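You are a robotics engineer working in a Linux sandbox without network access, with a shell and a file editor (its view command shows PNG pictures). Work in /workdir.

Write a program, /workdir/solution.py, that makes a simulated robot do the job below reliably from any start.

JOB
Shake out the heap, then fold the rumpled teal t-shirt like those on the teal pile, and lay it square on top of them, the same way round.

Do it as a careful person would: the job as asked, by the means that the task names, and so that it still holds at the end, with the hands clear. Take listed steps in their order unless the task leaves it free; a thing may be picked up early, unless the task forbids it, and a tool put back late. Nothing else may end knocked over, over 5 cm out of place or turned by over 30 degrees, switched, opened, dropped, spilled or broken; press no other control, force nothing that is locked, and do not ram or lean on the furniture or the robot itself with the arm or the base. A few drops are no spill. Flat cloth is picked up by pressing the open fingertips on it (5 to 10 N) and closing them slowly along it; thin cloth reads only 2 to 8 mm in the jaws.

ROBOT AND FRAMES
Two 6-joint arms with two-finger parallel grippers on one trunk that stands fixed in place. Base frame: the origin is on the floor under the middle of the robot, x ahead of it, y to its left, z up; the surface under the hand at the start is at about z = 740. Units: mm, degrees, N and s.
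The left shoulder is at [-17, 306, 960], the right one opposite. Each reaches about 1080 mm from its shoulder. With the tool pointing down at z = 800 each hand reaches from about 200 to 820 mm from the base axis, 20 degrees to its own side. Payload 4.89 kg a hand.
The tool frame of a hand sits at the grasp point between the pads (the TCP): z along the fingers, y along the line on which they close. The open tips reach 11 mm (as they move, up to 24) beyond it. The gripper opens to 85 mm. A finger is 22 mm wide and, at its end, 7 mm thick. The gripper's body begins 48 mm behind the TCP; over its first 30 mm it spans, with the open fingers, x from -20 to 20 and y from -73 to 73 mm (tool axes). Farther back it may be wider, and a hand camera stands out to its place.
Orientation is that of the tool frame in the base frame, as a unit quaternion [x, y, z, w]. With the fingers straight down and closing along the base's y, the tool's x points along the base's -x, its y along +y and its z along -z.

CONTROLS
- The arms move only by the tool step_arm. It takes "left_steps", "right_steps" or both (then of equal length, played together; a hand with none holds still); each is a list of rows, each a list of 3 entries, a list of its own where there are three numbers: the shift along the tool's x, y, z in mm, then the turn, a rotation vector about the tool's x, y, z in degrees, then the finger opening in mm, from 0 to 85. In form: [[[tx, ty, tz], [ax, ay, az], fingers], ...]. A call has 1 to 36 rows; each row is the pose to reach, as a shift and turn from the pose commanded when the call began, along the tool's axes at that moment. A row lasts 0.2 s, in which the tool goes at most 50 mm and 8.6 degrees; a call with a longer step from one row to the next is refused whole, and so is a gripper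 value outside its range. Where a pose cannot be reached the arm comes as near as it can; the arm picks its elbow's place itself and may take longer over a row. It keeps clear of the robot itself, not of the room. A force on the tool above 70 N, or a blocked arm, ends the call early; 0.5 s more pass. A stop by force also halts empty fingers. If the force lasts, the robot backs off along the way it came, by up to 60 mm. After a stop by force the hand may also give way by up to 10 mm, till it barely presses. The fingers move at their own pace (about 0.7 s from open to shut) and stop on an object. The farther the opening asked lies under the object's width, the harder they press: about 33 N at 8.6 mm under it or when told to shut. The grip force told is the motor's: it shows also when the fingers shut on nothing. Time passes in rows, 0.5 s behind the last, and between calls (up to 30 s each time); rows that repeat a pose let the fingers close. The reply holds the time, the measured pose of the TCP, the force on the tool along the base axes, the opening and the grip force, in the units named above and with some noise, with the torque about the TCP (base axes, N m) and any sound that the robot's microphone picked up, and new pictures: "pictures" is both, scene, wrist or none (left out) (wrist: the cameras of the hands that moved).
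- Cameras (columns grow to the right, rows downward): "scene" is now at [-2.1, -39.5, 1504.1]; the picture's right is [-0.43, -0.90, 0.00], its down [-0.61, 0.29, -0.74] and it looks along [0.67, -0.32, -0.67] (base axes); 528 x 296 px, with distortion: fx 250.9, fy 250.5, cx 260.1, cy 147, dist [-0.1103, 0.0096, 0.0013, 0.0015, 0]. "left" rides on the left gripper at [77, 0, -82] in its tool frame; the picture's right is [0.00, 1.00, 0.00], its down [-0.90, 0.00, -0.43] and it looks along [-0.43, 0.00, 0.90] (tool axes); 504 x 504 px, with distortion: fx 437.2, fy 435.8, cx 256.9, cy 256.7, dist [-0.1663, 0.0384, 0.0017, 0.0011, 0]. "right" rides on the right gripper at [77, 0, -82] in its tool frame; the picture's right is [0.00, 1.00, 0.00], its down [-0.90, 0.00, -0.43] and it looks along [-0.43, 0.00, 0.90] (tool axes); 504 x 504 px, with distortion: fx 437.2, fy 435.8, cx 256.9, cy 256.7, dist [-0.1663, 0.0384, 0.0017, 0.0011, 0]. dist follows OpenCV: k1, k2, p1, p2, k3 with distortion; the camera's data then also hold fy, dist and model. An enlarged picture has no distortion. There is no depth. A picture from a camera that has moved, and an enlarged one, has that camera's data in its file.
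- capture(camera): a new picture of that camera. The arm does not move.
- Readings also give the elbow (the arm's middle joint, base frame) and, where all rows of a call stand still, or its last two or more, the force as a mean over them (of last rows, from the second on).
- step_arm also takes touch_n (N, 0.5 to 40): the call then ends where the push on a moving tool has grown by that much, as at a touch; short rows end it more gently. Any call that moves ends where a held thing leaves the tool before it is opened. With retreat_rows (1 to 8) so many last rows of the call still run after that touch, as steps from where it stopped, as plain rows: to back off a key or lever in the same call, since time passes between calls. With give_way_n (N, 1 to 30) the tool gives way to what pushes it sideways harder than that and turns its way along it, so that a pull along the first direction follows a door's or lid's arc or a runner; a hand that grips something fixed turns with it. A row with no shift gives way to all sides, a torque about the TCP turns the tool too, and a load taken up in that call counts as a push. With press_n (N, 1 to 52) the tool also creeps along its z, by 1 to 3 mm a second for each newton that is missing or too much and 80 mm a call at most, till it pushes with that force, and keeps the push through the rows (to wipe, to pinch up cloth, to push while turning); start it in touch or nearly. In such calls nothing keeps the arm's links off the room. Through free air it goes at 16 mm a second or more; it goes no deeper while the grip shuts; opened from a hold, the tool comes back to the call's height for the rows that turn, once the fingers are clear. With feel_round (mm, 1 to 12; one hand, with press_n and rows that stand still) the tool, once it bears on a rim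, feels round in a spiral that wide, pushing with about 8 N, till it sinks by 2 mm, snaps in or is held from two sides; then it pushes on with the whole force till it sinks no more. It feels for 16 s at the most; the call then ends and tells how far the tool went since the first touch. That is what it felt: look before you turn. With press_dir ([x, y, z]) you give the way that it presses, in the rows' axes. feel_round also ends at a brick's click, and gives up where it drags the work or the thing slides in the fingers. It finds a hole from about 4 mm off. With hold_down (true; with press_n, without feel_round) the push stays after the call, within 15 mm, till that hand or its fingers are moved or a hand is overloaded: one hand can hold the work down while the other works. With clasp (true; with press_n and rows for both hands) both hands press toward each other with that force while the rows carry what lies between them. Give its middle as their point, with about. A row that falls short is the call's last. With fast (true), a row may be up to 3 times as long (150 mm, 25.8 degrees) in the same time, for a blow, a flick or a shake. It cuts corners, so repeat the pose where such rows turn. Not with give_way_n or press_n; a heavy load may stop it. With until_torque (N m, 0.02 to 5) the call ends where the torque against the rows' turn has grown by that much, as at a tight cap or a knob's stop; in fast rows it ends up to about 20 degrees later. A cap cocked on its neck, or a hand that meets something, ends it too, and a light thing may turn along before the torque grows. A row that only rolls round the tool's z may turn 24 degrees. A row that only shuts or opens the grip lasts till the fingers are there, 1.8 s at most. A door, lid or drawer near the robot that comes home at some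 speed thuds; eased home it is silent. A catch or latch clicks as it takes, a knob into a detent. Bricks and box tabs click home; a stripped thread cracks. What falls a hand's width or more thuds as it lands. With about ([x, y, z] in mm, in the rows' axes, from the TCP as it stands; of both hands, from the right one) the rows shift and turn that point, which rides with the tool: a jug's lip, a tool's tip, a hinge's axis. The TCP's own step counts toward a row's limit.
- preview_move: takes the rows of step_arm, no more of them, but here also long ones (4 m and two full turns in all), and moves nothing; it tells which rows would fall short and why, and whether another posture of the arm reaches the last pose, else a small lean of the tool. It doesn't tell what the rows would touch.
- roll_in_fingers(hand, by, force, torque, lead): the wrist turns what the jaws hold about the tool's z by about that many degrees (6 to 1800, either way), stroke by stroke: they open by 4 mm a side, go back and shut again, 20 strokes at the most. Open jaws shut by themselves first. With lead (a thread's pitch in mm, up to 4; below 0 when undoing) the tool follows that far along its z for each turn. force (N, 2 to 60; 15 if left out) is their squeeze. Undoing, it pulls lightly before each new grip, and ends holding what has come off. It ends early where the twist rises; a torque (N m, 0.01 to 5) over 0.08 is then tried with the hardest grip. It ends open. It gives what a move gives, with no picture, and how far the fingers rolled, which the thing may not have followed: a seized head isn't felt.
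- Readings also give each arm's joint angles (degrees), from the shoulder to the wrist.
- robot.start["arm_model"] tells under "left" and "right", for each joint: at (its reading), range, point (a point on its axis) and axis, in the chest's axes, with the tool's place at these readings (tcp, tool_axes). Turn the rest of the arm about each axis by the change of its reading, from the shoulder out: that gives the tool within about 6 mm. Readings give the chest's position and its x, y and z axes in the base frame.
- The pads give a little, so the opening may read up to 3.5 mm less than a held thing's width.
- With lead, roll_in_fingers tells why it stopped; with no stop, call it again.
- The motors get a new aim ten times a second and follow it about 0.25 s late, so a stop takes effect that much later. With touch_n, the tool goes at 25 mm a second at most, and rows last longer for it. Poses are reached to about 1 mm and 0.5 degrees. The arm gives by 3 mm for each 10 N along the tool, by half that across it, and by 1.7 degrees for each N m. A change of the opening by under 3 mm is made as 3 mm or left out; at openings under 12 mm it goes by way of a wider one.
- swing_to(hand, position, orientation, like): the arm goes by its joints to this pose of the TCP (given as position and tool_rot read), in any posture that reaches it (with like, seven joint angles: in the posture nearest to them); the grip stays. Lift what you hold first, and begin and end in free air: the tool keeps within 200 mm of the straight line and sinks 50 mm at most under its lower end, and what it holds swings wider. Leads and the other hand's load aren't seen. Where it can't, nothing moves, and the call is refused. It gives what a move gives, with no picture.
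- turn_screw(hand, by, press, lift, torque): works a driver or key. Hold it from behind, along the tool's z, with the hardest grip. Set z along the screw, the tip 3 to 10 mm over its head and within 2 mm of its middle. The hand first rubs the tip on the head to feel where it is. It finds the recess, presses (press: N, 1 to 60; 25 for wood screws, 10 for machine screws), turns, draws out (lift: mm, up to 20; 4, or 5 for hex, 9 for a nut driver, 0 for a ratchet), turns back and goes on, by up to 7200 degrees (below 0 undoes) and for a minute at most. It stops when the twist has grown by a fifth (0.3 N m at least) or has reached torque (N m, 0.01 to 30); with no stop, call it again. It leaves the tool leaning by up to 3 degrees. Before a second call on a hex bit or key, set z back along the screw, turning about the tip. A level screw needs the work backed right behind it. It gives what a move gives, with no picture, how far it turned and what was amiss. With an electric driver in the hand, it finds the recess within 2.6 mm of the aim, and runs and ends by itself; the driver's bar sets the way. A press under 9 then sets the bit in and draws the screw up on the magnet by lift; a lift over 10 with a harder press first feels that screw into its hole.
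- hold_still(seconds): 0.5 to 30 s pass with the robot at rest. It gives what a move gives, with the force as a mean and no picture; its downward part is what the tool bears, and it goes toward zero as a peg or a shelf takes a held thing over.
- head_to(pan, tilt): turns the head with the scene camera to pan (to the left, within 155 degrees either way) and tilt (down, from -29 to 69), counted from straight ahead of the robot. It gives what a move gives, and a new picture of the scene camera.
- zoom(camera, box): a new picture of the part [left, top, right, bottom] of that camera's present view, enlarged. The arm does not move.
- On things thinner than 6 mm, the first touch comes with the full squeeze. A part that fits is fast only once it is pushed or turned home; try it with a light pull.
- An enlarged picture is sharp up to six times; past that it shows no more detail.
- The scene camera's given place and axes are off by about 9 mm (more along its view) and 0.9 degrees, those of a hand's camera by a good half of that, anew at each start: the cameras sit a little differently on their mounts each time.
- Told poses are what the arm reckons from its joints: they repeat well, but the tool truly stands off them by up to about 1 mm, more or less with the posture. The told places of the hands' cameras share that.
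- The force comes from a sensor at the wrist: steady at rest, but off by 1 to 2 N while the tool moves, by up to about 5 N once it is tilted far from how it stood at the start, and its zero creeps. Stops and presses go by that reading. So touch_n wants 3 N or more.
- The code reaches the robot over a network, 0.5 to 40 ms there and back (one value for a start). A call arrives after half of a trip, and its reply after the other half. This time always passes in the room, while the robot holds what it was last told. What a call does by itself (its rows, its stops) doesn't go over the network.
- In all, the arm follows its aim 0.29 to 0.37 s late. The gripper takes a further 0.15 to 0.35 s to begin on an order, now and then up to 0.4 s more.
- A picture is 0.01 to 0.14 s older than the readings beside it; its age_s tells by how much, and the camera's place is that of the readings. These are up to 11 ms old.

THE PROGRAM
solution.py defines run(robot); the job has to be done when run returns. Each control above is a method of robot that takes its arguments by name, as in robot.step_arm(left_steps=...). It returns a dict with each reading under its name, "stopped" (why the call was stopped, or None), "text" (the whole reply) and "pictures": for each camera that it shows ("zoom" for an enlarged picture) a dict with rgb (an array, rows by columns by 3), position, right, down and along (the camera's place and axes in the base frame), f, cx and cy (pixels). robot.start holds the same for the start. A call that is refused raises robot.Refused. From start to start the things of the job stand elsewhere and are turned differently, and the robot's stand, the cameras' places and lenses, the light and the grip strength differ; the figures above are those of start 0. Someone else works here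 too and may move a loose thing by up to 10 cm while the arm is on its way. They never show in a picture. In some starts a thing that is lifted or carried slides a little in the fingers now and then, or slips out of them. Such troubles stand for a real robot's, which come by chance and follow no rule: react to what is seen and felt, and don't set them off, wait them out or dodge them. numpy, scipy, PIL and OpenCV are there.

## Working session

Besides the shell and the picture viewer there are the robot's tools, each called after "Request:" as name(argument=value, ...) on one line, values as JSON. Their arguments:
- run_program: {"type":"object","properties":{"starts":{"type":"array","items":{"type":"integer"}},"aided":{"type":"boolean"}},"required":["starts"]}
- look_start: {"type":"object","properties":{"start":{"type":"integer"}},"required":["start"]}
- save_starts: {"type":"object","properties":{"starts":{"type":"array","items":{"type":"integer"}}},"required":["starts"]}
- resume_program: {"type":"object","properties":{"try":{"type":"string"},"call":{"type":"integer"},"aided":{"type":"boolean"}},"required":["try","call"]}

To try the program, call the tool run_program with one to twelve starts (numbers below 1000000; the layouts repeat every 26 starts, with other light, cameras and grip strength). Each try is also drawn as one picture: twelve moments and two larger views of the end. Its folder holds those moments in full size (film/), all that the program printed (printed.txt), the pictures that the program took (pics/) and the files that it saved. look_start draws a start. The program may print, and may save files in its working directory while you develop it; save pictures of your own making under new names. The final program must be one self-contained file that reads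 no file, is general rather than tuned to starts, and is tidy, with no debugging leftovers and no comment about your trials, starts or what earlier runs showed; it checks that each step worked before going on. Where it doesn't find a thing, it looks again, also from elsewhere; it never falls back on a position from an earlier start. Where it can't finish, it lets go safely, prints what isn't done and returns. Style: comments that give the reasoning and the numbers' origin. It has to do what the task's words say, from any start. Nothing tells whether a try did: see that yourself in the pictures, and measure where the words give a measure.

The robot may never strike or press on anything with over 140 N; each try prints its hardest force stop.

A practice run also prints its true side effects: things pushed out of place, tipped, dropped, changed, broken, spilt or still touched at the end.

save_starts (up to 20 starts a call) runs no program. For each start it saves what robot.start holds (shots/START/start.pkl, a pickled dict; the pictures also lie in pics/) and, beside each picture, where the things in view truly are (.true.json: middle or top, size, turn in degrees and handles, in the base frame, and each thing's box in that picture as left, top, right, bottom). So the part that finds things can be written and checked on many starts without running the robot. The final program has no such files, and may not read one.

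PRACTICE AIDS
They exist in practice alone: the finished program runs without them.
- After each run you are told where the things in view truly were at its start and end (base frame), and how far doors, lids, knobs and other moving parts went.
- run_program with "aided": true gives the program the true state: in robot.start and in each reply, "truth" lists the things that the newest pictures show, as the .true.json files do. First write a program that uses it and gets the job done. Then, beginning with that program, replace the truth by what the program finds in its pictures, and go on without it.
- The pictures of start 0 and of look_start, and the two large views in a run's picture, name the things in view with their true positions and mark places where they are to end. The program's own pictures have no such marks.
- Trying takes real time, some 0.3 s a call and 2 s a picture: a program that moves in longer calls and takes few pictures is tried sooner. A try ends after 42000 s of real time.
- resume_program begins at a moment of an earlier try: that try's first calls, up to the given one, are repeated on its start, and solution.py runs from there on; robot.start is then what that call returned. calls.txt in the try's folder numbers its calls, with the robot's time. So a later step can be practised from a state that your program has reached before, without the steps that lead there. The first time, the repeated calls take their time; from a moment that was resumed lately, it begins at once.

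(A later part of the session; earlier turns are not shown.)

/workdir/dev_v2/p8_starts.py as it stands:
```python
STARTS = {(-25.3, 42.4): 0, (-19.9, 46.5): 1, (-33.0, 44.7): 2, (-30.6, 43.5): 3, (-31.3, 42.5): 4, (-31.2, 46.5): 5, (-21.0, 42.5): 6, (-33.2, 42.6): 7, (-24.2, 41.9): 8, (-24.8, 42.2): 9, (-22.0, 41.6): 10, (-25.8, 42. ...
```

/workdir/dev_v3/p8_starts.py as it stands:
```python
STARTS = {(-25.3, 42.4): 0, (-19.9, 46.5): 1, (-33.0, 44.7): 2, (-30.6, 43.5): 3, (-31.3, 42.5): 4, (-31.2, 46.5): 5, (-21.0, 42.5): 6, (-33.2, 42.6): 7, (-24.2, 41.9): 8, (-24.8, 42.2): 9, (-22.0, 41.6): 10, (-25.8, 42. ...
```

```bash
cd /workdir; ls; ls dev; wc -l dev/*.py; cat dev/build.sh
```

```text
dev
dev_v1
dev_v2
dev_v3
pics
runs
shots
solution.py
start0
view
base.py
build.sh
e1.py
e2.py
e3.py
e4.py
e5.py
fing.py
judge.py
mock.py
mont.py
p1_vision.py
p2_motion.py
p3_job.py
p4_run.py
p8_starts.py
p9_debug.py
probe.py
sheet.py
t1.py
variants.py
vis.py
  129 dev/base.py
   20 dev/e1.py
   21 dev/e2.py
   18 dev/e3.py
   57 dev/e4.py
   30 dev/e5.py
   29 dev/fing.py
   19 dev/judge.py
   76 dev/mock.py
   17 dev/mont.py
  349 dev/p1_vision.py
  155 dev/p2_motion.py
  596 dev/p3_job.py
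    5 dev/p4_run.py
    1 dev/p8_starts.py
   59 dev/p9_debug.py
   24 dev/probe.py
   10 dev/sheet.py
   24 dev/t1.py
   27 dev/variants.py
   28 dev/vis.py
 1694 total
cd /workdir; cat dev/p1_vision.py dev/p2_motion.py dev/p3_job.py dev/p8_starts.py dev/variants.py dev/p9_debug.py > ${1:-solution.py}
```

```bash
cd /workdir; cat dev/p3_job.py
```

```text
# ------------------------------------------------------------------------------------ the job

SURVEY_HEIGHT = 350.0                    # of the tips: the cameras are then 430 up and together see the whole shirt
HOVER = 75.0                             # of the tips, for a close look before a pinch
PINCH_FORCE = 6.0                        # within the 5 to 10 N that flat cloth asks for
TWO_PLIES = 1.8                          # the jaws read more than this when they hold front and back
# A pinch gathers the cloth between the open fingertips. It has to take every ply that lies there,
# so the opening grows with their number; a wider one than needed leaves a pucker.
CORNER_JAW, SIDE_JAW, HEM_JAW, STRIP_JAW = 24.0, 30.0, 36.0, 56.0
CORNER_INSET = 13.0                      # from a right-angled corner: both open fingertips stand on cloth

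# Ways of both hands along the lane, as (x, height). The cloth trails behind them.
SHAKE_AT = (560, 440)                    # the shirt, 428 long, hangs clear of the table
LAY_AWAY = ((450, 400), (470, 320), (760, 40), (800, 8))     # from the cuffs, 330 above the hem
LAY_BY_COLLAR = ((310, 445), (330, 400), (670, 40), (715, 8))
# From the hem: a first, low pass spreads the sleeves; in the second the collar just leaves the table and unfolds.
LAY_TOWARD = ((730, 290), (560, 290), (350, 30), (650, 260), (745, 425), (745, 385), (640, 335), (360, 30), (310, 5))

# Lifting a side: (inward, up) at the top. Side and sleeve, 150 mm, must hang free; for the second
# side no more than the strip's width may leave the table, or the first would fall open.
FIRST_LIFT, SECOND_LIFT = (175, 200), (155, 175)
# How far inside the pile's edge the folds are pinched, at the hem and at the shoulder. A fold is
# round and takes some 4 mm, and the shoulders widen as much again when the strip is hung up.
CREASE_INSET = (4, 7)
FIRST_EXTRA = 5                          # the first fold also rolls out a little while the second is made
STRIP_SPREAD = 57.0                      # of the pinches from the strip's middle: amid the flaps, the wrists just clear
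TOE_IN = 12.0                            # fingers that point inward keep the hanging flaps from swinging out
# Drawing the hanging strip onto the pile, as (way still to go, height) in parts of its hanging length.
DRAW = ((1.3, 0.8), (1.05, 0.7), (0.75, 0.58), (0.45, 0.38), (0.15, 0.19))
DRAW_FROM = (1.4, 0.925)
HEM_FLAP = ((0.74, 0.35), (0.35, 0.22))
PACKET = 30.0                            # thickness of the shirt when folded
TOLERANCE = 23.0                         # the job's 25 mm, less what a picture may be off
STICKING_OUT = 15.0


class Job:
    def __init__(self, robot):
        self.robot = robot
        self.arms = Arms(robot)
        self.mount = {hand: np.zeros(6) for hand in HANDS}
        self.clear_rows = {hand: 295 for hand in HANDS}
        self.fingertips = {}
        self.pile = None                 # an Oblong
        self.pile_top = None
        self.lane = None                 # y of the middle of the shirt when laid out
        self.rest = None                 # where the hands set the cloth down if a step breaks off
        self.last_held = []              # where the corners of the last shake were let go
        self.shaken = False
        self.refolds = 0
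        self.on_pile = False

    # ---- looking

    def hand_camera(self, hand):
        return Camera(self.arms.reply['pictures'][hand], self.mount[hand], self.clear_rows[hand])

    def pile_block(self, margin):
        """The corners of the pile, widened by a margin."""
        pile = self.pile
        return np.array([[*pile.frame.at(s * (pile.length / 2 + margin), w * (pile.width / 2 + margin)), z]
                         for s in (-1, 1) for w in (-1, 1) for z in (TABLE, self.pile_top + 3)])

    @staticmethod
    def over(xy, yaw, ahead, z):
        """The pose at height z from which xy lies so far ahead of the camera, which rides 77 mm behind the tips."""
        return Pose([*(xy - (ahead - 77) * unit(yaw)), z], yaw, jaw=CORNER_JAW)

    def stand_clear(self):
        """Both hands open, high and to the sides, where neither arm hides the table from the head."""
        self.arms.move({'left': Pose([450, 300, 1050], 0, jaw=85), 'right': Pose([450, -400, 1100], 0, jaw=85)})

    def from_head(self, z, hide=None, wanted=lambda shape: True):
        """Teal shapes on the table as the head sees them: straight ahead, else to either side."""
        self.stand_clear()
        for pan in (0, -35, 35):
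            self.robot.head_to(pan=pan, tilt=50)
            pic = self.robot.zoom(camera='scene', box=[70, 50, 470, 275])['pictures']['zoom']
            area = (TABLE_AREA[0], TABLE_AREA[1] + 100, *TABLE_AREA[2:])
            found = [shape for shape in shapes([Camera(pic)], area, z, hide) if wanted(shape)]
            if found:
                return found
        return []

    def calibrate_hands(self):
        """A first guess at how each hand camera sits, from where it sees the open fingertips."""
        for x in (450, 520, 600):        # they show best before the bare table
            self.arms.move({'left': Pose([x, 250, 1020], 0, jaw=85), 'right': Pose([x, -560, 1020], 0, jaw=85)}, look=True)
            for hand in set(HANDS) - set(self.fingertips):
                found = see_fingertips(self.arms.reply['pictures'][hand])
                fit = found and least_squares(mount_misfit, np.zeros(6), args=(found[0],))
                if fit and fit.cost < 15:
                    self.fingertips[hand], self.clear_rows[hand] = found
                    self.mount[hand] = fit.x
            if len(self.fingertips) == 2:
                break

    def find_pile(self):
        """Finds the pile from the head, then measures it with the right hand's camera.

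        Its print, seen from several sides, also gives its height and the last of the cameras' errors.
        """
        rough_top = TABLE + 45           # a board and two folded shirts; only a first guess
        printed = self.from_head(rough_top, wanted=lambda shape: len(shape.print) > 300)
        if not printed:
            raise Setback('the pile is not in sight')
        # Should the loose shirt show its print too, the pile is the more compact of the two.
        mark = max(printed, key=lambda shape: shape.area / len(shape.outline) ** 2).print.mean(axis=0)
        views = []
        for hand, yaw, ahead, height in (('right', 0, 115, 300), ('right', 90, 60, 300), ('right', 90, 170, 300), ('left', -65, 150, 235)):
            pose = self.over(mark, yaw, ahead, rough_top + height)
            if hand == 'left':
                self.arms.move({'right': Pose([430, -680, 1050], 60, jaw=CORNER_JAW), 'left': Pose([420, 50, 1020], yaw, jaw=CORNER_JAW)})
            if in_reach(hand, pose):
                self.arms.move({hand: pose}, look=True)
                views.append((hand, self.arms.reply['pictures'][hand]))
        self.arms.move({'left': Pose([450, 100, 1000], -45, jaw=CORNER_JAW)})
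        self.pile_top = self.calibrate(views, mark, rough_top)
        self.pile = self.measure_pile([Camera(pic, self.mount[hand], self.clear_rows[hand]) for hand, pic in views if hand == 'right'], mark)
        # The right sleeve is to lie 20 mm clear of the pile, the left hand to keep off the wall.
        self.lane = float(np.clip(self.pile_block(20)[:, 1].max() + CUFF_SPAN / 2, 100, 160))

    def calibrate(self, views, mark, z):
        """Fits both mounts and the print's place to all views of the print; returns its height."""
        cams = [Camera(pic, self.mount[hand], self.clear_rows[hand]) for hand, pic in views]
        x, y = mark.astype(int)
        patch = tealness(top_view(cams[:1], (x - 45, x + 46, y - 45, y + 46), z)[0])
        sights = []
        for cam, (hand, pic) in zip(cams, views):
            match = cv2.matchTemplate(tealness(top_view([cam], (x - 75, x + 76, y - 75, y + 76), z)[0]), patch, cv2.TM_CCOEFF_NORMED)
            _, quality, _, shift = cv2.minMaxLoc(cv2.resize(match, None, fx=5, fy=5, interpolation=cv2.INTER_CUBIC))
            if quality > 0.6:
                q = (np.r_[(np.array(shift) - 2) / 5 - 30 + [x, y], z] - cam.place) @ cam.axes
                sights.append((hand, pic, q[:2] / q[2]))
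        if len(sights) < 3:
            raise Setback('the print on the pile could not be followed from view to view')

        def misfit(v):
            mounts = dict(zip(HANDS, v[:12].reshape(2, 6)))
            parts = [mount_misfit(mounts[h], self.fingertips[h]) if h in self.fingertips else mounts[h] / MOUNT_PLAY for h in HANDS]
            for hand, pic, slopes in sights:
                cam = Camera(pic, mounts[hand])
                q = (v[12:] - cam.place) @ cam.axes
                parts.append((q[:2] / q[2] - slopes) / PIXEL)
            return np.concatenate(parts)

        fit = least_squares(misfit, np.r_[self.mount['left'], self.mount['right'], x, y, z])
        if fit.cost > 40:                # some 13 terms are spare, so an honest fit leaves about 7
            raise Setback('the views of the pile disagree')
        self.mount = dict(zip(HANDS, fit.x[:12].reshape(2, 6)))
        return fit.x[14]

    def measure_pile(self, cams, near):
        """The pile's outline, which its rounded edges put some 8 mm under its top."""
        found = [s for s in shapes(cams, around(near, 220), self.pile_top - 8) if s.whole and len(s.print) > 300]
        if not found:
            raise Setback('the pile is not wholly in view')
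        shape = min(found, key=lambda s: np.linalg.norm(s.middle - near))
        box = cv2.boxPoints(cv2.minAreaRect(shape.outline.astype(np.float32)))
        pile = Oblong(shape, max(box[1] - box[0], box[2] - box[1], key=np.linalg.norm).astype(float))
        if pile.overhang > 25:
            raise Setback('something lies against the pile')
        # The print is on the chest, some 25 mm off the middle and away from the collar.
        return Oblong(shape, -pile.frame.along) if pile.frame.of(shape.print)[:, 0].mean() > 0 else pile

    def look_down_on_pile(self):
        """The right hand's camera plumb over the pile, where the height of an edge hardly shifts it."""
        frame = self.pile.frame
        view = Pose([*frame.at(0, 44), self.pile_top + 330], bearing(frame.across), -16 * frame.across, CORNER_JAW)
        self.arms.move({'left': Pose([450, 130, 1000], -70, jaw=CORNER_JAW), 'right': reaching('right', view)}, look=True)
        return self.hand_camera('right')

    def survey(self, xy, z=3):
        """The shirt about xy, each half seen from above by one hand; z is the height of its edges."""
        for _ in range(2):
            xy = np.clip(xy, [400, -150], [650, 220])        # where both hands get above it
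            self.arms.move({hand: reaching(hand, self.over(xy, -90 * SIDE[hand], 240, TABLE + SURVEY_HEIGHT)) for hand in HANDS}, look=True)
            found = shapes([self.hand_camera(hand) for hand in HANDS], around(xy, 340), TABLE + z, self.pile_block(8))
            if not found:
                raise Setback('the shirt is not where it was laid')
            if found[0].whole:
                break
            xy = (found[0].outline.min(axis=0) + found[0].outline.max(axis=0)) / 2
        return found[0]

    def find_shirt(self):
        """The loose shirt wherever it lies: first from the head, then from above."""
        found = self.from_head(TABLE + 25, self.pile_block(25))
        if not found:
            self.on_pile = self.shaken   # the one place where it can't be told from the other shirts
            raise Setback('the shirt is not in sight')
        xy = found[0].middle
        if xy[1] > -170:
            return self.survey(xy)
        # The left hand doesn't reach so far; meanwhile it comes as near as it may.
        view = reaching('right', self.over(xy, 0, 105, TABLE + 345))
        self.arms.move({'right': view, 'left': Pose([480, max(60, xy[1] + 330), 950], -55, jaw=CORNER_JAW)}, look=True)
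        found = shapes([self.hand_camera('right')], around(xy, 330), TABLE + 3, self.pile_block(8))
        if not found:
            raise Setback('the shirt is not where the head saw it')
        return found[0]

    # ---- taking hold and letting go

    @staticmethod
    def pinch_pose(hand, xy, yaws, jaw):
        """The pose that sets both fingertips down at xy, leaning no more than the arm's reach asks; or None."""
        yaws = [heading(hand, xy) + wrap(yaw - heading(hand, xy)) for yaw in yaws]
        for tilt in range(0, 37, 4):
            for yaw in yaws:
                for lean in (tilt, -tilt):
                    # A leaning finger, 22 mm wide, stands on the edge that is nearer the wrist.
                    pose = Pose([*(xy + np.clip(lean / 2, -5, 5) * unit(yaw)), TABLE + 11 * np.sin(np.radians(tilt))],
                                yaw, lean * unit(yaw), jaw)
                    if in_reach(hand, pose) and in_reach(hand, pose.raised(HOVER)):
                        return pose
        return None

    def corner_pose(self, hand, corner):
        inward = corner['inward']
        return self.pinch_pose(hand, corner['place'] + CORNER_INSET * unit(inward), (inward, inward + 180), CORNER_JAW)

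    def take_corners(self, corners):
        """Pinches up a corner of the heap with each hand given, after a close look at it."""
        poses = {hand: self.corner_pose(hand, corner) for hand, corner in corners.items()}
        self.arms.move({hand: [pose.raised(130), pose.raised(HOVER)] for hand, pose in poses.items()}, look=True)   # over the heap
        for hand, corner in corners.items():
            place = corner['place']
            seen = shapes([self.hand_camera(hand)], around(place, 70), TABLE + 3, self.pile_block(8), least=400)
            near = [c['place'] - place for shape in seen for c in shape.corners(150)
                    if np.linalg.norm(c['place'] - place) < 22 and abs(wrap(c['inward'] - corner['inward'])) < 50]
            if near:
                poses[hand] = poses[hand].but(xy=poses[hand].tip[:2] + min(near, key=np.linalg.norm))
            elif not any(np.linalg.norm(shape.outline - place, axis=1).min() < 8 for shape in seen):
                raise Setback('the heap has moved')
        self.pinch(poses, 2, least=0.5, firm=True)

    def take(self, shape, poses, thickness, firm=False):
        """Pinches a flat shape at these poses, put right by a close look."""
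        if None in poses.values():
            raise Setback('the shirt lies out of reach')
        self.arms.move({hand: pose.raised(HOVER) for hand, pose in poses.items()}, look=True)
        for hand, pose in poses.items():
            shift, wrong = shift_of(shape, self.hand_camera(hand), pose.tip[:2], TABLE + thickness, self.pile_block(8))
            if wrong > 0.16 or np.abs(shift).max() > 17:     # the height of a fold alone spoils less than half as much
                raise Setback('the shirt has moved')
            poses[hand] = pose.but(xy=pose.tip[:2] + shift)
< truncated lines 250-340 >
        goal = np.array([600, self.lane])
        for corner in sorted(shape.corners(170), key=lambda c: np.linalg.norm(c['place'] - goal)):
            hand = 'left' if corner['place'][1] > self.lane else 'right'
            if self.corner_pose(hand, corner):
                self.stand_clear()
                self.take_corners({hand: corner})
                start = self.arms.pose[hand]
                way = goal - start.tip[:2]
                end = reaching(hand, start.but(xy=start.tip[:2] + way * min(1, 250 / np.linalg.norm(way)), z=TABLE + 20))
                self.rest = {hand: end}
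                self.follow([{hand: start.raised(80)}, {hand: end.raised(60)}, {hand: end}])
                self.let_go([hand], CORNER_JAW)
                return self.find_shirt()
        raise Setback('no corner of the shirt is in reach')

    def shake_and_lay(self, span, way):
        """Two quick beats at the shaking place, then down onto the table by that way."""
        x, z = SHAKE_AT
        beats = [self.pair(x + dx, z + dz, span, 90) for dx, dz in ((0, 0), (-55, 35), (45, -35), (-55, 35), (45, -35), (0, 0), (0, 0))]
        self.arms.play({hand: [beat[hand] for beat in beats] for hand in HANDS}, fast=True)
        self.check_hold(HANDS)
        self.shaken = True
        self.follow([self.pair(x, z, span, 90) for x, z in way])
        self.last_held = [pose.tip[:2] for pose in self.arms.pose.values()]
        self.let_go(HANDS, CORNER_JAW)
        return self.survey([way[-1][0] - 190, self.lane])

    def shake_out(self, shape):
        arms = self.arms
        corners = self.choose_corners(shape)
        if not all(self.corner_pose(hand, corner) for hand, corner in corners.items()):
            return self.draw_nearer(shape)
        self.take_corners(corners)
        span = min(arms.span(), CUFF_SPAN)
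        self.rest = self.pair(760, 20, span, 90)
        # Up and a little toward the lane, which eases the left arm at the end of its reach.
        rise = {hand: pose.but(xy=pose.tip[:2] + 75 * unit(bearing([400, self.lane] - pose.tip[:2])), z=TABLE + 130) for hand, pose in arms.pose.items()}
        self.follow([rise, self.pair(*SHAKE_AT, span, 90)])
        for _ in range(3):               # apart till the cloth pulls; a fold that slips open can feel like that too
            self.follow([self.pair(*SHAKE_AT, CUFF_SPAN + 30, 90)], stride=10, touch_n=3)
            if not arms.reply['stopped'] or arms.reply['right_ft_force'][1] - arms.reply['left_ft_force'][1] > 3:
                break
        span = arms.span() - (14 if arms.reply['stopped'] else 0)        # a stop comes 0.25 s late, at 50 mm a second
        self.rest = self.pair(760, 20, span, 90)
        return self.shake_and_lay(span, LAY_AWAY)

    def shake_by_collar(self, shape, along):
        """Undoes a fold that has gone wrong: beside the collar the hands hold no flap."""
        frame = Frame(collar_of(shape, Frame(shape.middle, along)), along)
        self.take(shape, {hand: self.pinch_pose(hand, frame.at(-24, SIDE[hand] * STRIP_SPREAD), [bearing(along) - 90 * SIDE[hand]], CORNER_JAW)
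                          for hand in HANDS}, 5, firm=True)
        span = self.arms.span()
        self.rest = self.pair(*LAY_BY_COLLAR[-1], span, 90)
        self.follow([self.pair(*SHAKE_AT, span, 90)])
        self.refolds = 0
        return self.shake_and_lay(span, LAY_BY_COLLAR)

    def lay_out(self, shape, hem):
        """Lifts the shirt by its hem and lays it down toward the robot, face up."""
        ends = np.array([corner['place'] for corner in hem])
        frame = Frame(ends.mean(axis=0), leftward(ends[1] - ends[0]))
        # The face comes up if the left hand takes the corner that is left when the face is seen.
        facing = 1 if abs(bearing(frame.along)) < 90 else -1
        if len(shape.print) > 300:
            facing = 1
        elif frame.of(shape.outline)[:, 0].max() > PRINT_MIDDLE:
            facing = -1
        crossed = abs(bearing(facing * frame.along)) > 100
        if crossed:                      # the arms can't cross: take it the other way, only to turn it
            facing = -facing
        w = np.linalg.norm(ends[1] - ends[0]) / 2 - HEM_JAW              # a pinch at the very corner tucks it in
        self.take(shape, {hand: self.pinch_pose(hand, frame.at(17, facing * SIDE[hand] * w), [bearing(facing * frame.along)], HEM_JAW)
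                          for hand in HANDS}, 3)
        span = self.arms.span()
        if crossed:
            turn = 95 * np.sign(bearing(facing * frame.along) + 1e-6)
            stages = [self.pair(530, z, span, y=y, turn=part * turn)
                      for y, z, part in ((self.lane, 300, 0.3), (self.lane + 40, 300, 1), (self.lane - 80, 30, 1), (self.lane - 130, 5, 1))]
        else:
            stages = [self.pair(x, z, span) for x, z in LAY_TOWARD]
        self.rest = stages[-1]
        self.follow(stages)
        self.let_go(HANDS, HEM_JAW)
        self.last_held, self.refolds = [], 0
        return self.survey([500, self.lane])

    # ---- folding

    def fold_side(self, shirt, side):
        """Turns one side under: the hands take the line of the fold at the hem and at the shoulder."""
        frame, first = shirt.frame, shirt.reach[-side] > 0.44 * SHIRT_WIDTH
        hem, shoulder = [side * (self.pile.width / 2 - inset - FIRST_EXTRA * first) for inset in CREASE_INSET]
        near, far = HANDS[::side]        # each arm keeps to its own side of the other
        spots = {near: frame.at(shirt.end(-1, hem) + 16, hem), far: frame.at(shirt.end(1, shoulder) - 26, shoulder)}
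        self.take(shirt.shape, {hand: self.pinch_pose(hand, xy, [bearing(frame.along)], SIDE_JAW) for hand, xy in spots.items()}, 3)
        self.rest = start = dict(self.arms.pose)
        inward, (across, up) = -side * frame.across, FIRST_LIFT if first else SECOND_LIFT

        def at(far_parts, near_parts=None):
            parts = {far: far_parts, near: near_parts or far_parts}
            return {hand: reaching(hand, start[hand].but(xy=start[hand].tip[:2] + u * across * inward, z=TABLE + max(h * up, 7)))
                    for hand, (u, h) in parts.items()}

        # Inward as much as up, so that the rest of the shirt is not pulled along.
        self.follow([at((0.5, 0.5)), at((1, 1))], stride=40)
        # Down till the sleeve touches, then back at a slope that lays it flat. The short flap at
        # the hem is set down sooner and drawn, or its corner would spring outward.
        self.follow([at((0.97, 0.77)), at((0.72, 0.57), HEM_FLAP[0]), at((0.35, 0.27), HEM_FLAP[1]), at((0, 0))], stride=25)
        self.sweep_off(-35 * inward, 20)
        return self.survey(frame.at(shirt.length / 2, 15 * side * first), 6 if first else 10)

    def on_pile_at(self, s, height, spread, toe=0.0, jaw=0.0):
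        """Both hands side by side over the pile, their cameras outward, their fingers pointing inward by toe."""
        frame = self.pile.frame
        return {hand: reaching(hand, Pose([*frame.at(s, SIDE[hand] * spread), self.pile_top + height], bearing(frame.along) - 90 * SIDE[hand],
                                          -SIDE[hand] * toe * frame.across, jaw)) for hand in HANDS}

    def put_on_pile(self, strip):
        """Makes the last fold in the air and draws the shirt onto the pile, fold first."""
        try:                             # someone may have moved the pile meanwhile
            self.pile = self.measure_pile([self.look_down_on_pile()], self.pile.frame.origin)
        except Setback:
            self.find_pile()
        frame, length = strip.frame, self.pile.length
        poses = {hand: Pose([*frame.at(strip.length / 2 - length, SIDE[hand] * STRIP_SPREAD), TABLE], bearing(frame.along) - 90 * SIDE[hand], jaw=STRIP_JAW)
                 for hand in HANDS}
        self.arms.move({hand: pose.but(xy=pose.tip[:2] + 40 * SIDE[hand] * frame.across, z=TABLE + 200) for hand, pose in poses.items()})
        self.take(strip.shape, poses, 8, firm=True)
        self.rest = start = dict(self.arms.pose)
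        spread, hang = self.arms.span() / 2, length - STRIP_JAW / 2      # the pinch has gathered the rest
        # Up and toward the collar, which stays where it is while the hem half swings in under.
        lifted = {hand: pose.but(xy=pose.tip[:2] + 0.7 * hang * frame.along, z=TABLE + hang, lean=-SIDE[hand] * TOE_IN * frame.across)
                  for hand, pose in start.items()}
        end = length / 2 - hang
        self.follow([lifted, {hand: pose.raised(25) for hand, pose in lifted.items()},
                     self.on_pile_at(end + DRAW_FROM[0] * hang, DRAW_FROM[1] * hang, spread, TOE_IN)])
        self.on_pile, self.rest = True, None
        self.follow([self.on_pile_at(end + way * hang, height * hang, spread, TOE_IN) for way, height in DRAW]
                    + [self.on_pile_at(end, PACKET, spread)], stride=30)
        self.sweep_off(-25 * self.pile.frame.along, 30)

    # ---- checking the result

    def look_at_stack(self):
        """The outline of the pile with the shirt on it, whose edges are some 8 mm under the shirt's top."""
        found = shapes([self.look_down_on_pile()], around(self.pile.frame.origin, 220), self.pile_top + PACKET - 8)
        if not found:
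            raise Setback('the pile is not in view')
        return min(found, key=lambda shape: np.linalg.norm(shape.middle - self.pile.frame.origin))

    def excess(self, stack):
        """How far the stack stands out beyond the pile: rows (fold, right) and (collar, left)."""
        now, then = self.pile.frame.of(stack.outline), self.pile.frame.of(self.pile.shape.outline)
        return np.array([then.min(axis=0) - now.min(axis=0), now.max(axis=0) - then.max(axis=0)])

    def square_up(self, stack):
        """Nudges in the shoulders, which widen in the air. A push of over 25 mm would raise a crease."""
        p = self.pile.frame.of(stack.outline)
        stages = [{}, {}, {}, {}, {}, {}]
        for hand in HANDS:
            s, w = p[np.argmax(SIDE[hand] * p[:, 1])] * [1, SIDE[hand]]
            # The fingers are 22 mm wide; most of a push springs back.
            push = np.clip(2.5 * (w - self.pile.width / 2 - 4), -5, 25)
            for stage, (beside, height) in zip(stages, ((35, 150), (35, 14), (15, 14), (11 - push, 14), (35, 14), (35, 150))):
                stage[hand] = self.on_pile_at(np.clip(s, -70, 65), height, w + beside, 20, 30)[hand]
        self.arms.move({hand: [stage[hand] for stage in stages] for hand in HANDS})

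    def inspect(self):
        """Squares the shirt up if it needs that; returns what is still amiss, or None."""
        stack = self.look_at_stack()
        if 17 < self.excess(stack)[:, 1].sum() < 45:
            self.square_up(stack)
            stack = self.look_at_stack()
        excess, frame = self.excess(stack), self.pile.frame
        if not stack.whole or np.abs(excess).max() > TOLERANCE:
            return 'the shirt lies off the edges of the pile'
        if np.abs(excess.sum(axis=0)).max() > TOLERANCE:
            return 'the shirt is not the size of the others'
        if Oblong(stack, frame.along).overhang > STICKING_OUT:
            return 'something sticks out'
        if abs(frame.of(collar_of(stack, frame))[1]) > TOLERANCE or len(stack.print) < 1000:
            return 'the collar does not show in the middle'
        return None

    def take_off_pile(self):
        """Takes the shirt by its fold back to the lane and shakes it out again."""
        length = self.pile.length
        s = STRIP_JAW / 2 - length / 2 + 8           # both fingertips over the pile's top, where they can't grip it
        self.arms.move(self.on_pile_at(s, 150, STRIP_SPREAD + 40, jaw=STRIP_JAW))
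        self.on_pile = False
        self.rest = self.pair(430, 20, 2 * STRIP_SPREAD, 90)
        self.pinch(self.on_pile_at(s, 0, STRIP_SPREAD, jaw=STRIP_JAW - 10), PACKET - 6, least=0.5, firm=False)
        span = self.arms.span()
        self.follow([self.on_pile_at(s + 0.6 * length, length + 20, span / 2)]
                    + [self.pair(x, z, span, 90) for x, z in ((650, length + 40), (650, length - 40), (440, 40), (420, PACKET - 6))])
        self.let_go(HANDS, 40)
        return self.shake_by_collar(self.survey([510, self.lane], 15), unit(0))

    # ---- the whole job

    def step(self, shape):
        """Does what the shirt needs next. Returns its new shape, or None once it is on the pile."""
        if not self.shaken:
            return self.shake_out(shape)
        shirt = Spread(shape)
        # Beyond these bounds a hand would not reach the hem or the far shoulder, or a sleeve would meet the pile.
        if shirt.straight and 240 < shirt.frame.origin[0] < 340 and abs(shape.middle[1] - self.lane) < 70:
            side = max((1, -1), key=lambda side: min(shirt.reach[side], 0.45 * SHIRT_WIDTH))
            if shirt.reach[side] > 0.44 * SHIRT_WIDTH:
                return self.fold_side(shirt, side)
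            strip = Oblong(shape, shirt.frame.along)
            if self.refolds < 2 and (strip.overhang > STICKING_OUT or strip.width > self.pile.width + STICKING_OUT):
                self.refolds += 1
                return self.fold_side(shirt, side)
            if strip.width > self.pile.width - TOLERANCE:
                return self.put_on_pile(strip)
        hem = find_hem(shape)
        if hem:
            return self.lay_out(shape, hem)
        if shirt.straight and self.last_held == []:
            return self.shake_by_collar(shape, shirt.frame.along)
        return self.shake_out(shape)

    def do(self):
        """Returns None when the job is done, else what is amiss."""
        shape, amiss, redone = None, 'the shirt is not folded', 0
        for _ in range(30):              # the job takes seven rounds if nothing goes wrong
            try:
                if self.pile is None:
                    self.calibrate_hands()
                    self.find_pile()
                elif not self.on_pile:
                    shape = self.step(shape or self.find_shirt())
                else:
                    amiss = self.inspect()
                    if amiss is None or redone == 2:
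                        break
                    print('Again, since %s.' % amiss)
                    redone, amiss = redone + 1, 'the shirt is not on the pile'
                    shape = self.take_off_pile()
            except (Setback, self.robot.Refused) as setback:
                print('Setback: %s.' % setback)
                shape = None
                self.settle()
        self.settle(clear=True)
        return amiss

    def settle(self, clear=False):
        """Gets the hands empty and into free air, whatever has happened."""
        for _ in range(3):
            try:
                if clear:
                    return self.stand_clear()
                return self.put_down()
            except (Setback, self.robot.Refused) as setback:
                print('Setback while letting go: %s.' % setback)
```

```bash
cd /workdir; sed -n 245,345p dev/p3_job.py
```

```text
        for hand, pose in poses.items():
            shift, wrong = shift_of(shape, self.hand_camera(hand), pose.tip[:2], TABLE + thickness, self.pile_block(8))
            if wrong > 0.16 or np.abs(shift).max() > 17:     # the height of a fold alone spoils less than half as much
                raise Setback('the shirt has moved')
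            poses[hand] = pose.but(xy=pose.tip[:2] + shift)
        self.pinch(poses, thickness, TWO_PLIES, firm)

    def pinch(self, poses, thickness, least, firm):
        """Sets the open fingertips on cloth of that thickness, presses, and shuts them along it.

        A hand whose jaws then read less than least tries again with a wider opening.
        """
        arms, todo = self.arms, dict(poses)
        for attempt in range(3):
            arms.move({hand: [pose.raised(thickness + 14), pose.raised(thickness + 1)] for hand, pose in todo.items()})
            arms.play({hand: [arms.pose[hand]] * 3 + [arms.pose[hand].but(jaw=0)] for hand in todo}, press_n=PINCH_FORCE)
            for _ in range(2 if firm else 0):        # jaws that stalled on the soft ridge bite once more
                slack = [hand for hand in todo if arms.reply[hand + '_grasp_force'] < 10]
                if slack:
                    arms.play({hand: [arms.pose[hand].but(jaw=jaw) for jaw in (max(8, arms.opening(hand) + 3.5), 0)] for hand in slack})
            todo = {hand: pose.but(jaw=pose.jaw + 6) for hand, pose in todo.items() if arms.opening(hand) < least}
            if not todo or attempt == 2 or (attempt and all(arms.holds(hand) for hand in todo)):
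                break
            self.let_go(todo, max(pose.jaw for pose in todo.values()))
        self.check_hold(poses)

    def check_hold(self, hands):
        for hand in hands:
            if not self.arms.holds(hand):
                raise Setback('the %s hand holds no cloth' % hand)

    def follow(self, stages, **options):
        """Carries the cloth through these stages, each a pose for every hand that holds it."""
        self.arms.move({hand: [stage[hand] for stage in stages] for hand in stages[0]}, **options)
        self.check_hold(stages[0])

    def let_go(self, hands, jaw):
        """Opens, gives the fingers two rows to do so, and lifts them out."""
        opened = {hand: self.arms.pose[hand].but(jaw=jaw) for hand in hands}
        self.arms.move({hand: [pose, pose.raised(15), pose.raised(60)] for hand, pose in opened.items()})
        self.rest = None

    def sweep_off(self, way, jaw):
        """Opens and leaves by way, toward the fold, so that the trailing finger tips the pinched ridge over."""
        paths = {}
        for hand in HANDS:
            pose = self.arms.pose[hand].but(jaw=jaw)
            beyond = pose.but(xy=pose.tip[:2] + way)
            paths[hand] = [pose, pose.raised(2), pose.raised(4), reaching(hand, beyond.raised(6)), reaching(hand, beyond.raised(60))]
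        self.arms.move(paths, stride=25)
        self.rest = None

    def put_down(self):
        """After a setback: lays down what is still held, where its step would have ended, and lifts the hands."""
        arms = self.arms
        try:
            if self.rest and any(arms.holds(hand) for hand in HANDS):
                # Level at first, so that what hangs from the hands passes over the pile.
                arms.move({hand: [arms.pose[hand].toward(rest, 0.6).but(z=max(arms.pose[hand].tip[2], TABLE + 20)), rest.but(z=TABLE + 20)]
                           for hand, rest in self.rest.items()}, stride=35)
        finally:
            self.rest = None
            arms.move({hand: [pose.but(jaw=40)] * 3 + [reaching(hand, pose.but(z=max(pose.tip[2], TABLE + 160), jaw=40))]
                       for hand, pose in arms.pose.items()})

    def pair(self, x, z, span, yaw=0, y=None, turn=0):
        """Both hands span apart across the lane, or turned from that; their cameras turned outward by yaw."""
        middle = np.array([x, self.lane if y is None else y])
        lean = (np.clip((x - 740) / 5, 0, 15), 0)            # keeps the wrists off the back wall
        return {hand: reaching(hand, Pose([*(middle + SIDE[hand] * span / 2 * unit(90 + turn)), TABLE + z], turn - yaw * SIDE[hand], lean))
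                for hand in HANDS}

    # ---- shaking out

    def choose_corners(self, shape):
        """Two sharp corners on opposite sides: cuffs or hem corners rather than the round ends of folds."""
        def tried(corner):
            return any(np.linalg.norm(corner['place'] - place) < 60 for place in self.last_held)

        def worth(pair):
            a, b = pair
            # Corners farther apart than the hem is long may lie on a diagonal, which opens nothing.
            return (min(np.linalg.norm(a['place'] - b['place']), SHIRT_WIDTH) + abs(wrap(a['inward'] - b['inward'])) / 2
                    - 4 * sum(max(0, c['tip'] - 124) for c in pair) - 300 * (tried(a) and tried(b)))

        corners = shape.corners(130)
        if len(corners) < 3:
            corners = shape.corners(170)
        pairs = [(a, b) for a in corners for b in corners
                 if a['place'][1] >= b['place'][1] and np.linalg.norm(a['place'] - b['place']) > 130]
        if not pairs:
            raise Setback('no two corners show')
        return dict(zip(HANDS, max(pairs, key=worth)))

    def draw_nearer(self, shape):
        """Draws the shirt by one corner toward the middle of the lane, where both hands reach it."""
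        goal = np.array([600, self.lane])
        for corner in sorted(shape.corners(170), key=lambda c: np.linalg.norm(c['place'] - goal)):
            hand = 'left' if corner['place'][1] > self.lane else 'right'
            if self.corner_pose(hand, corner):
                self.stand_clear()
```

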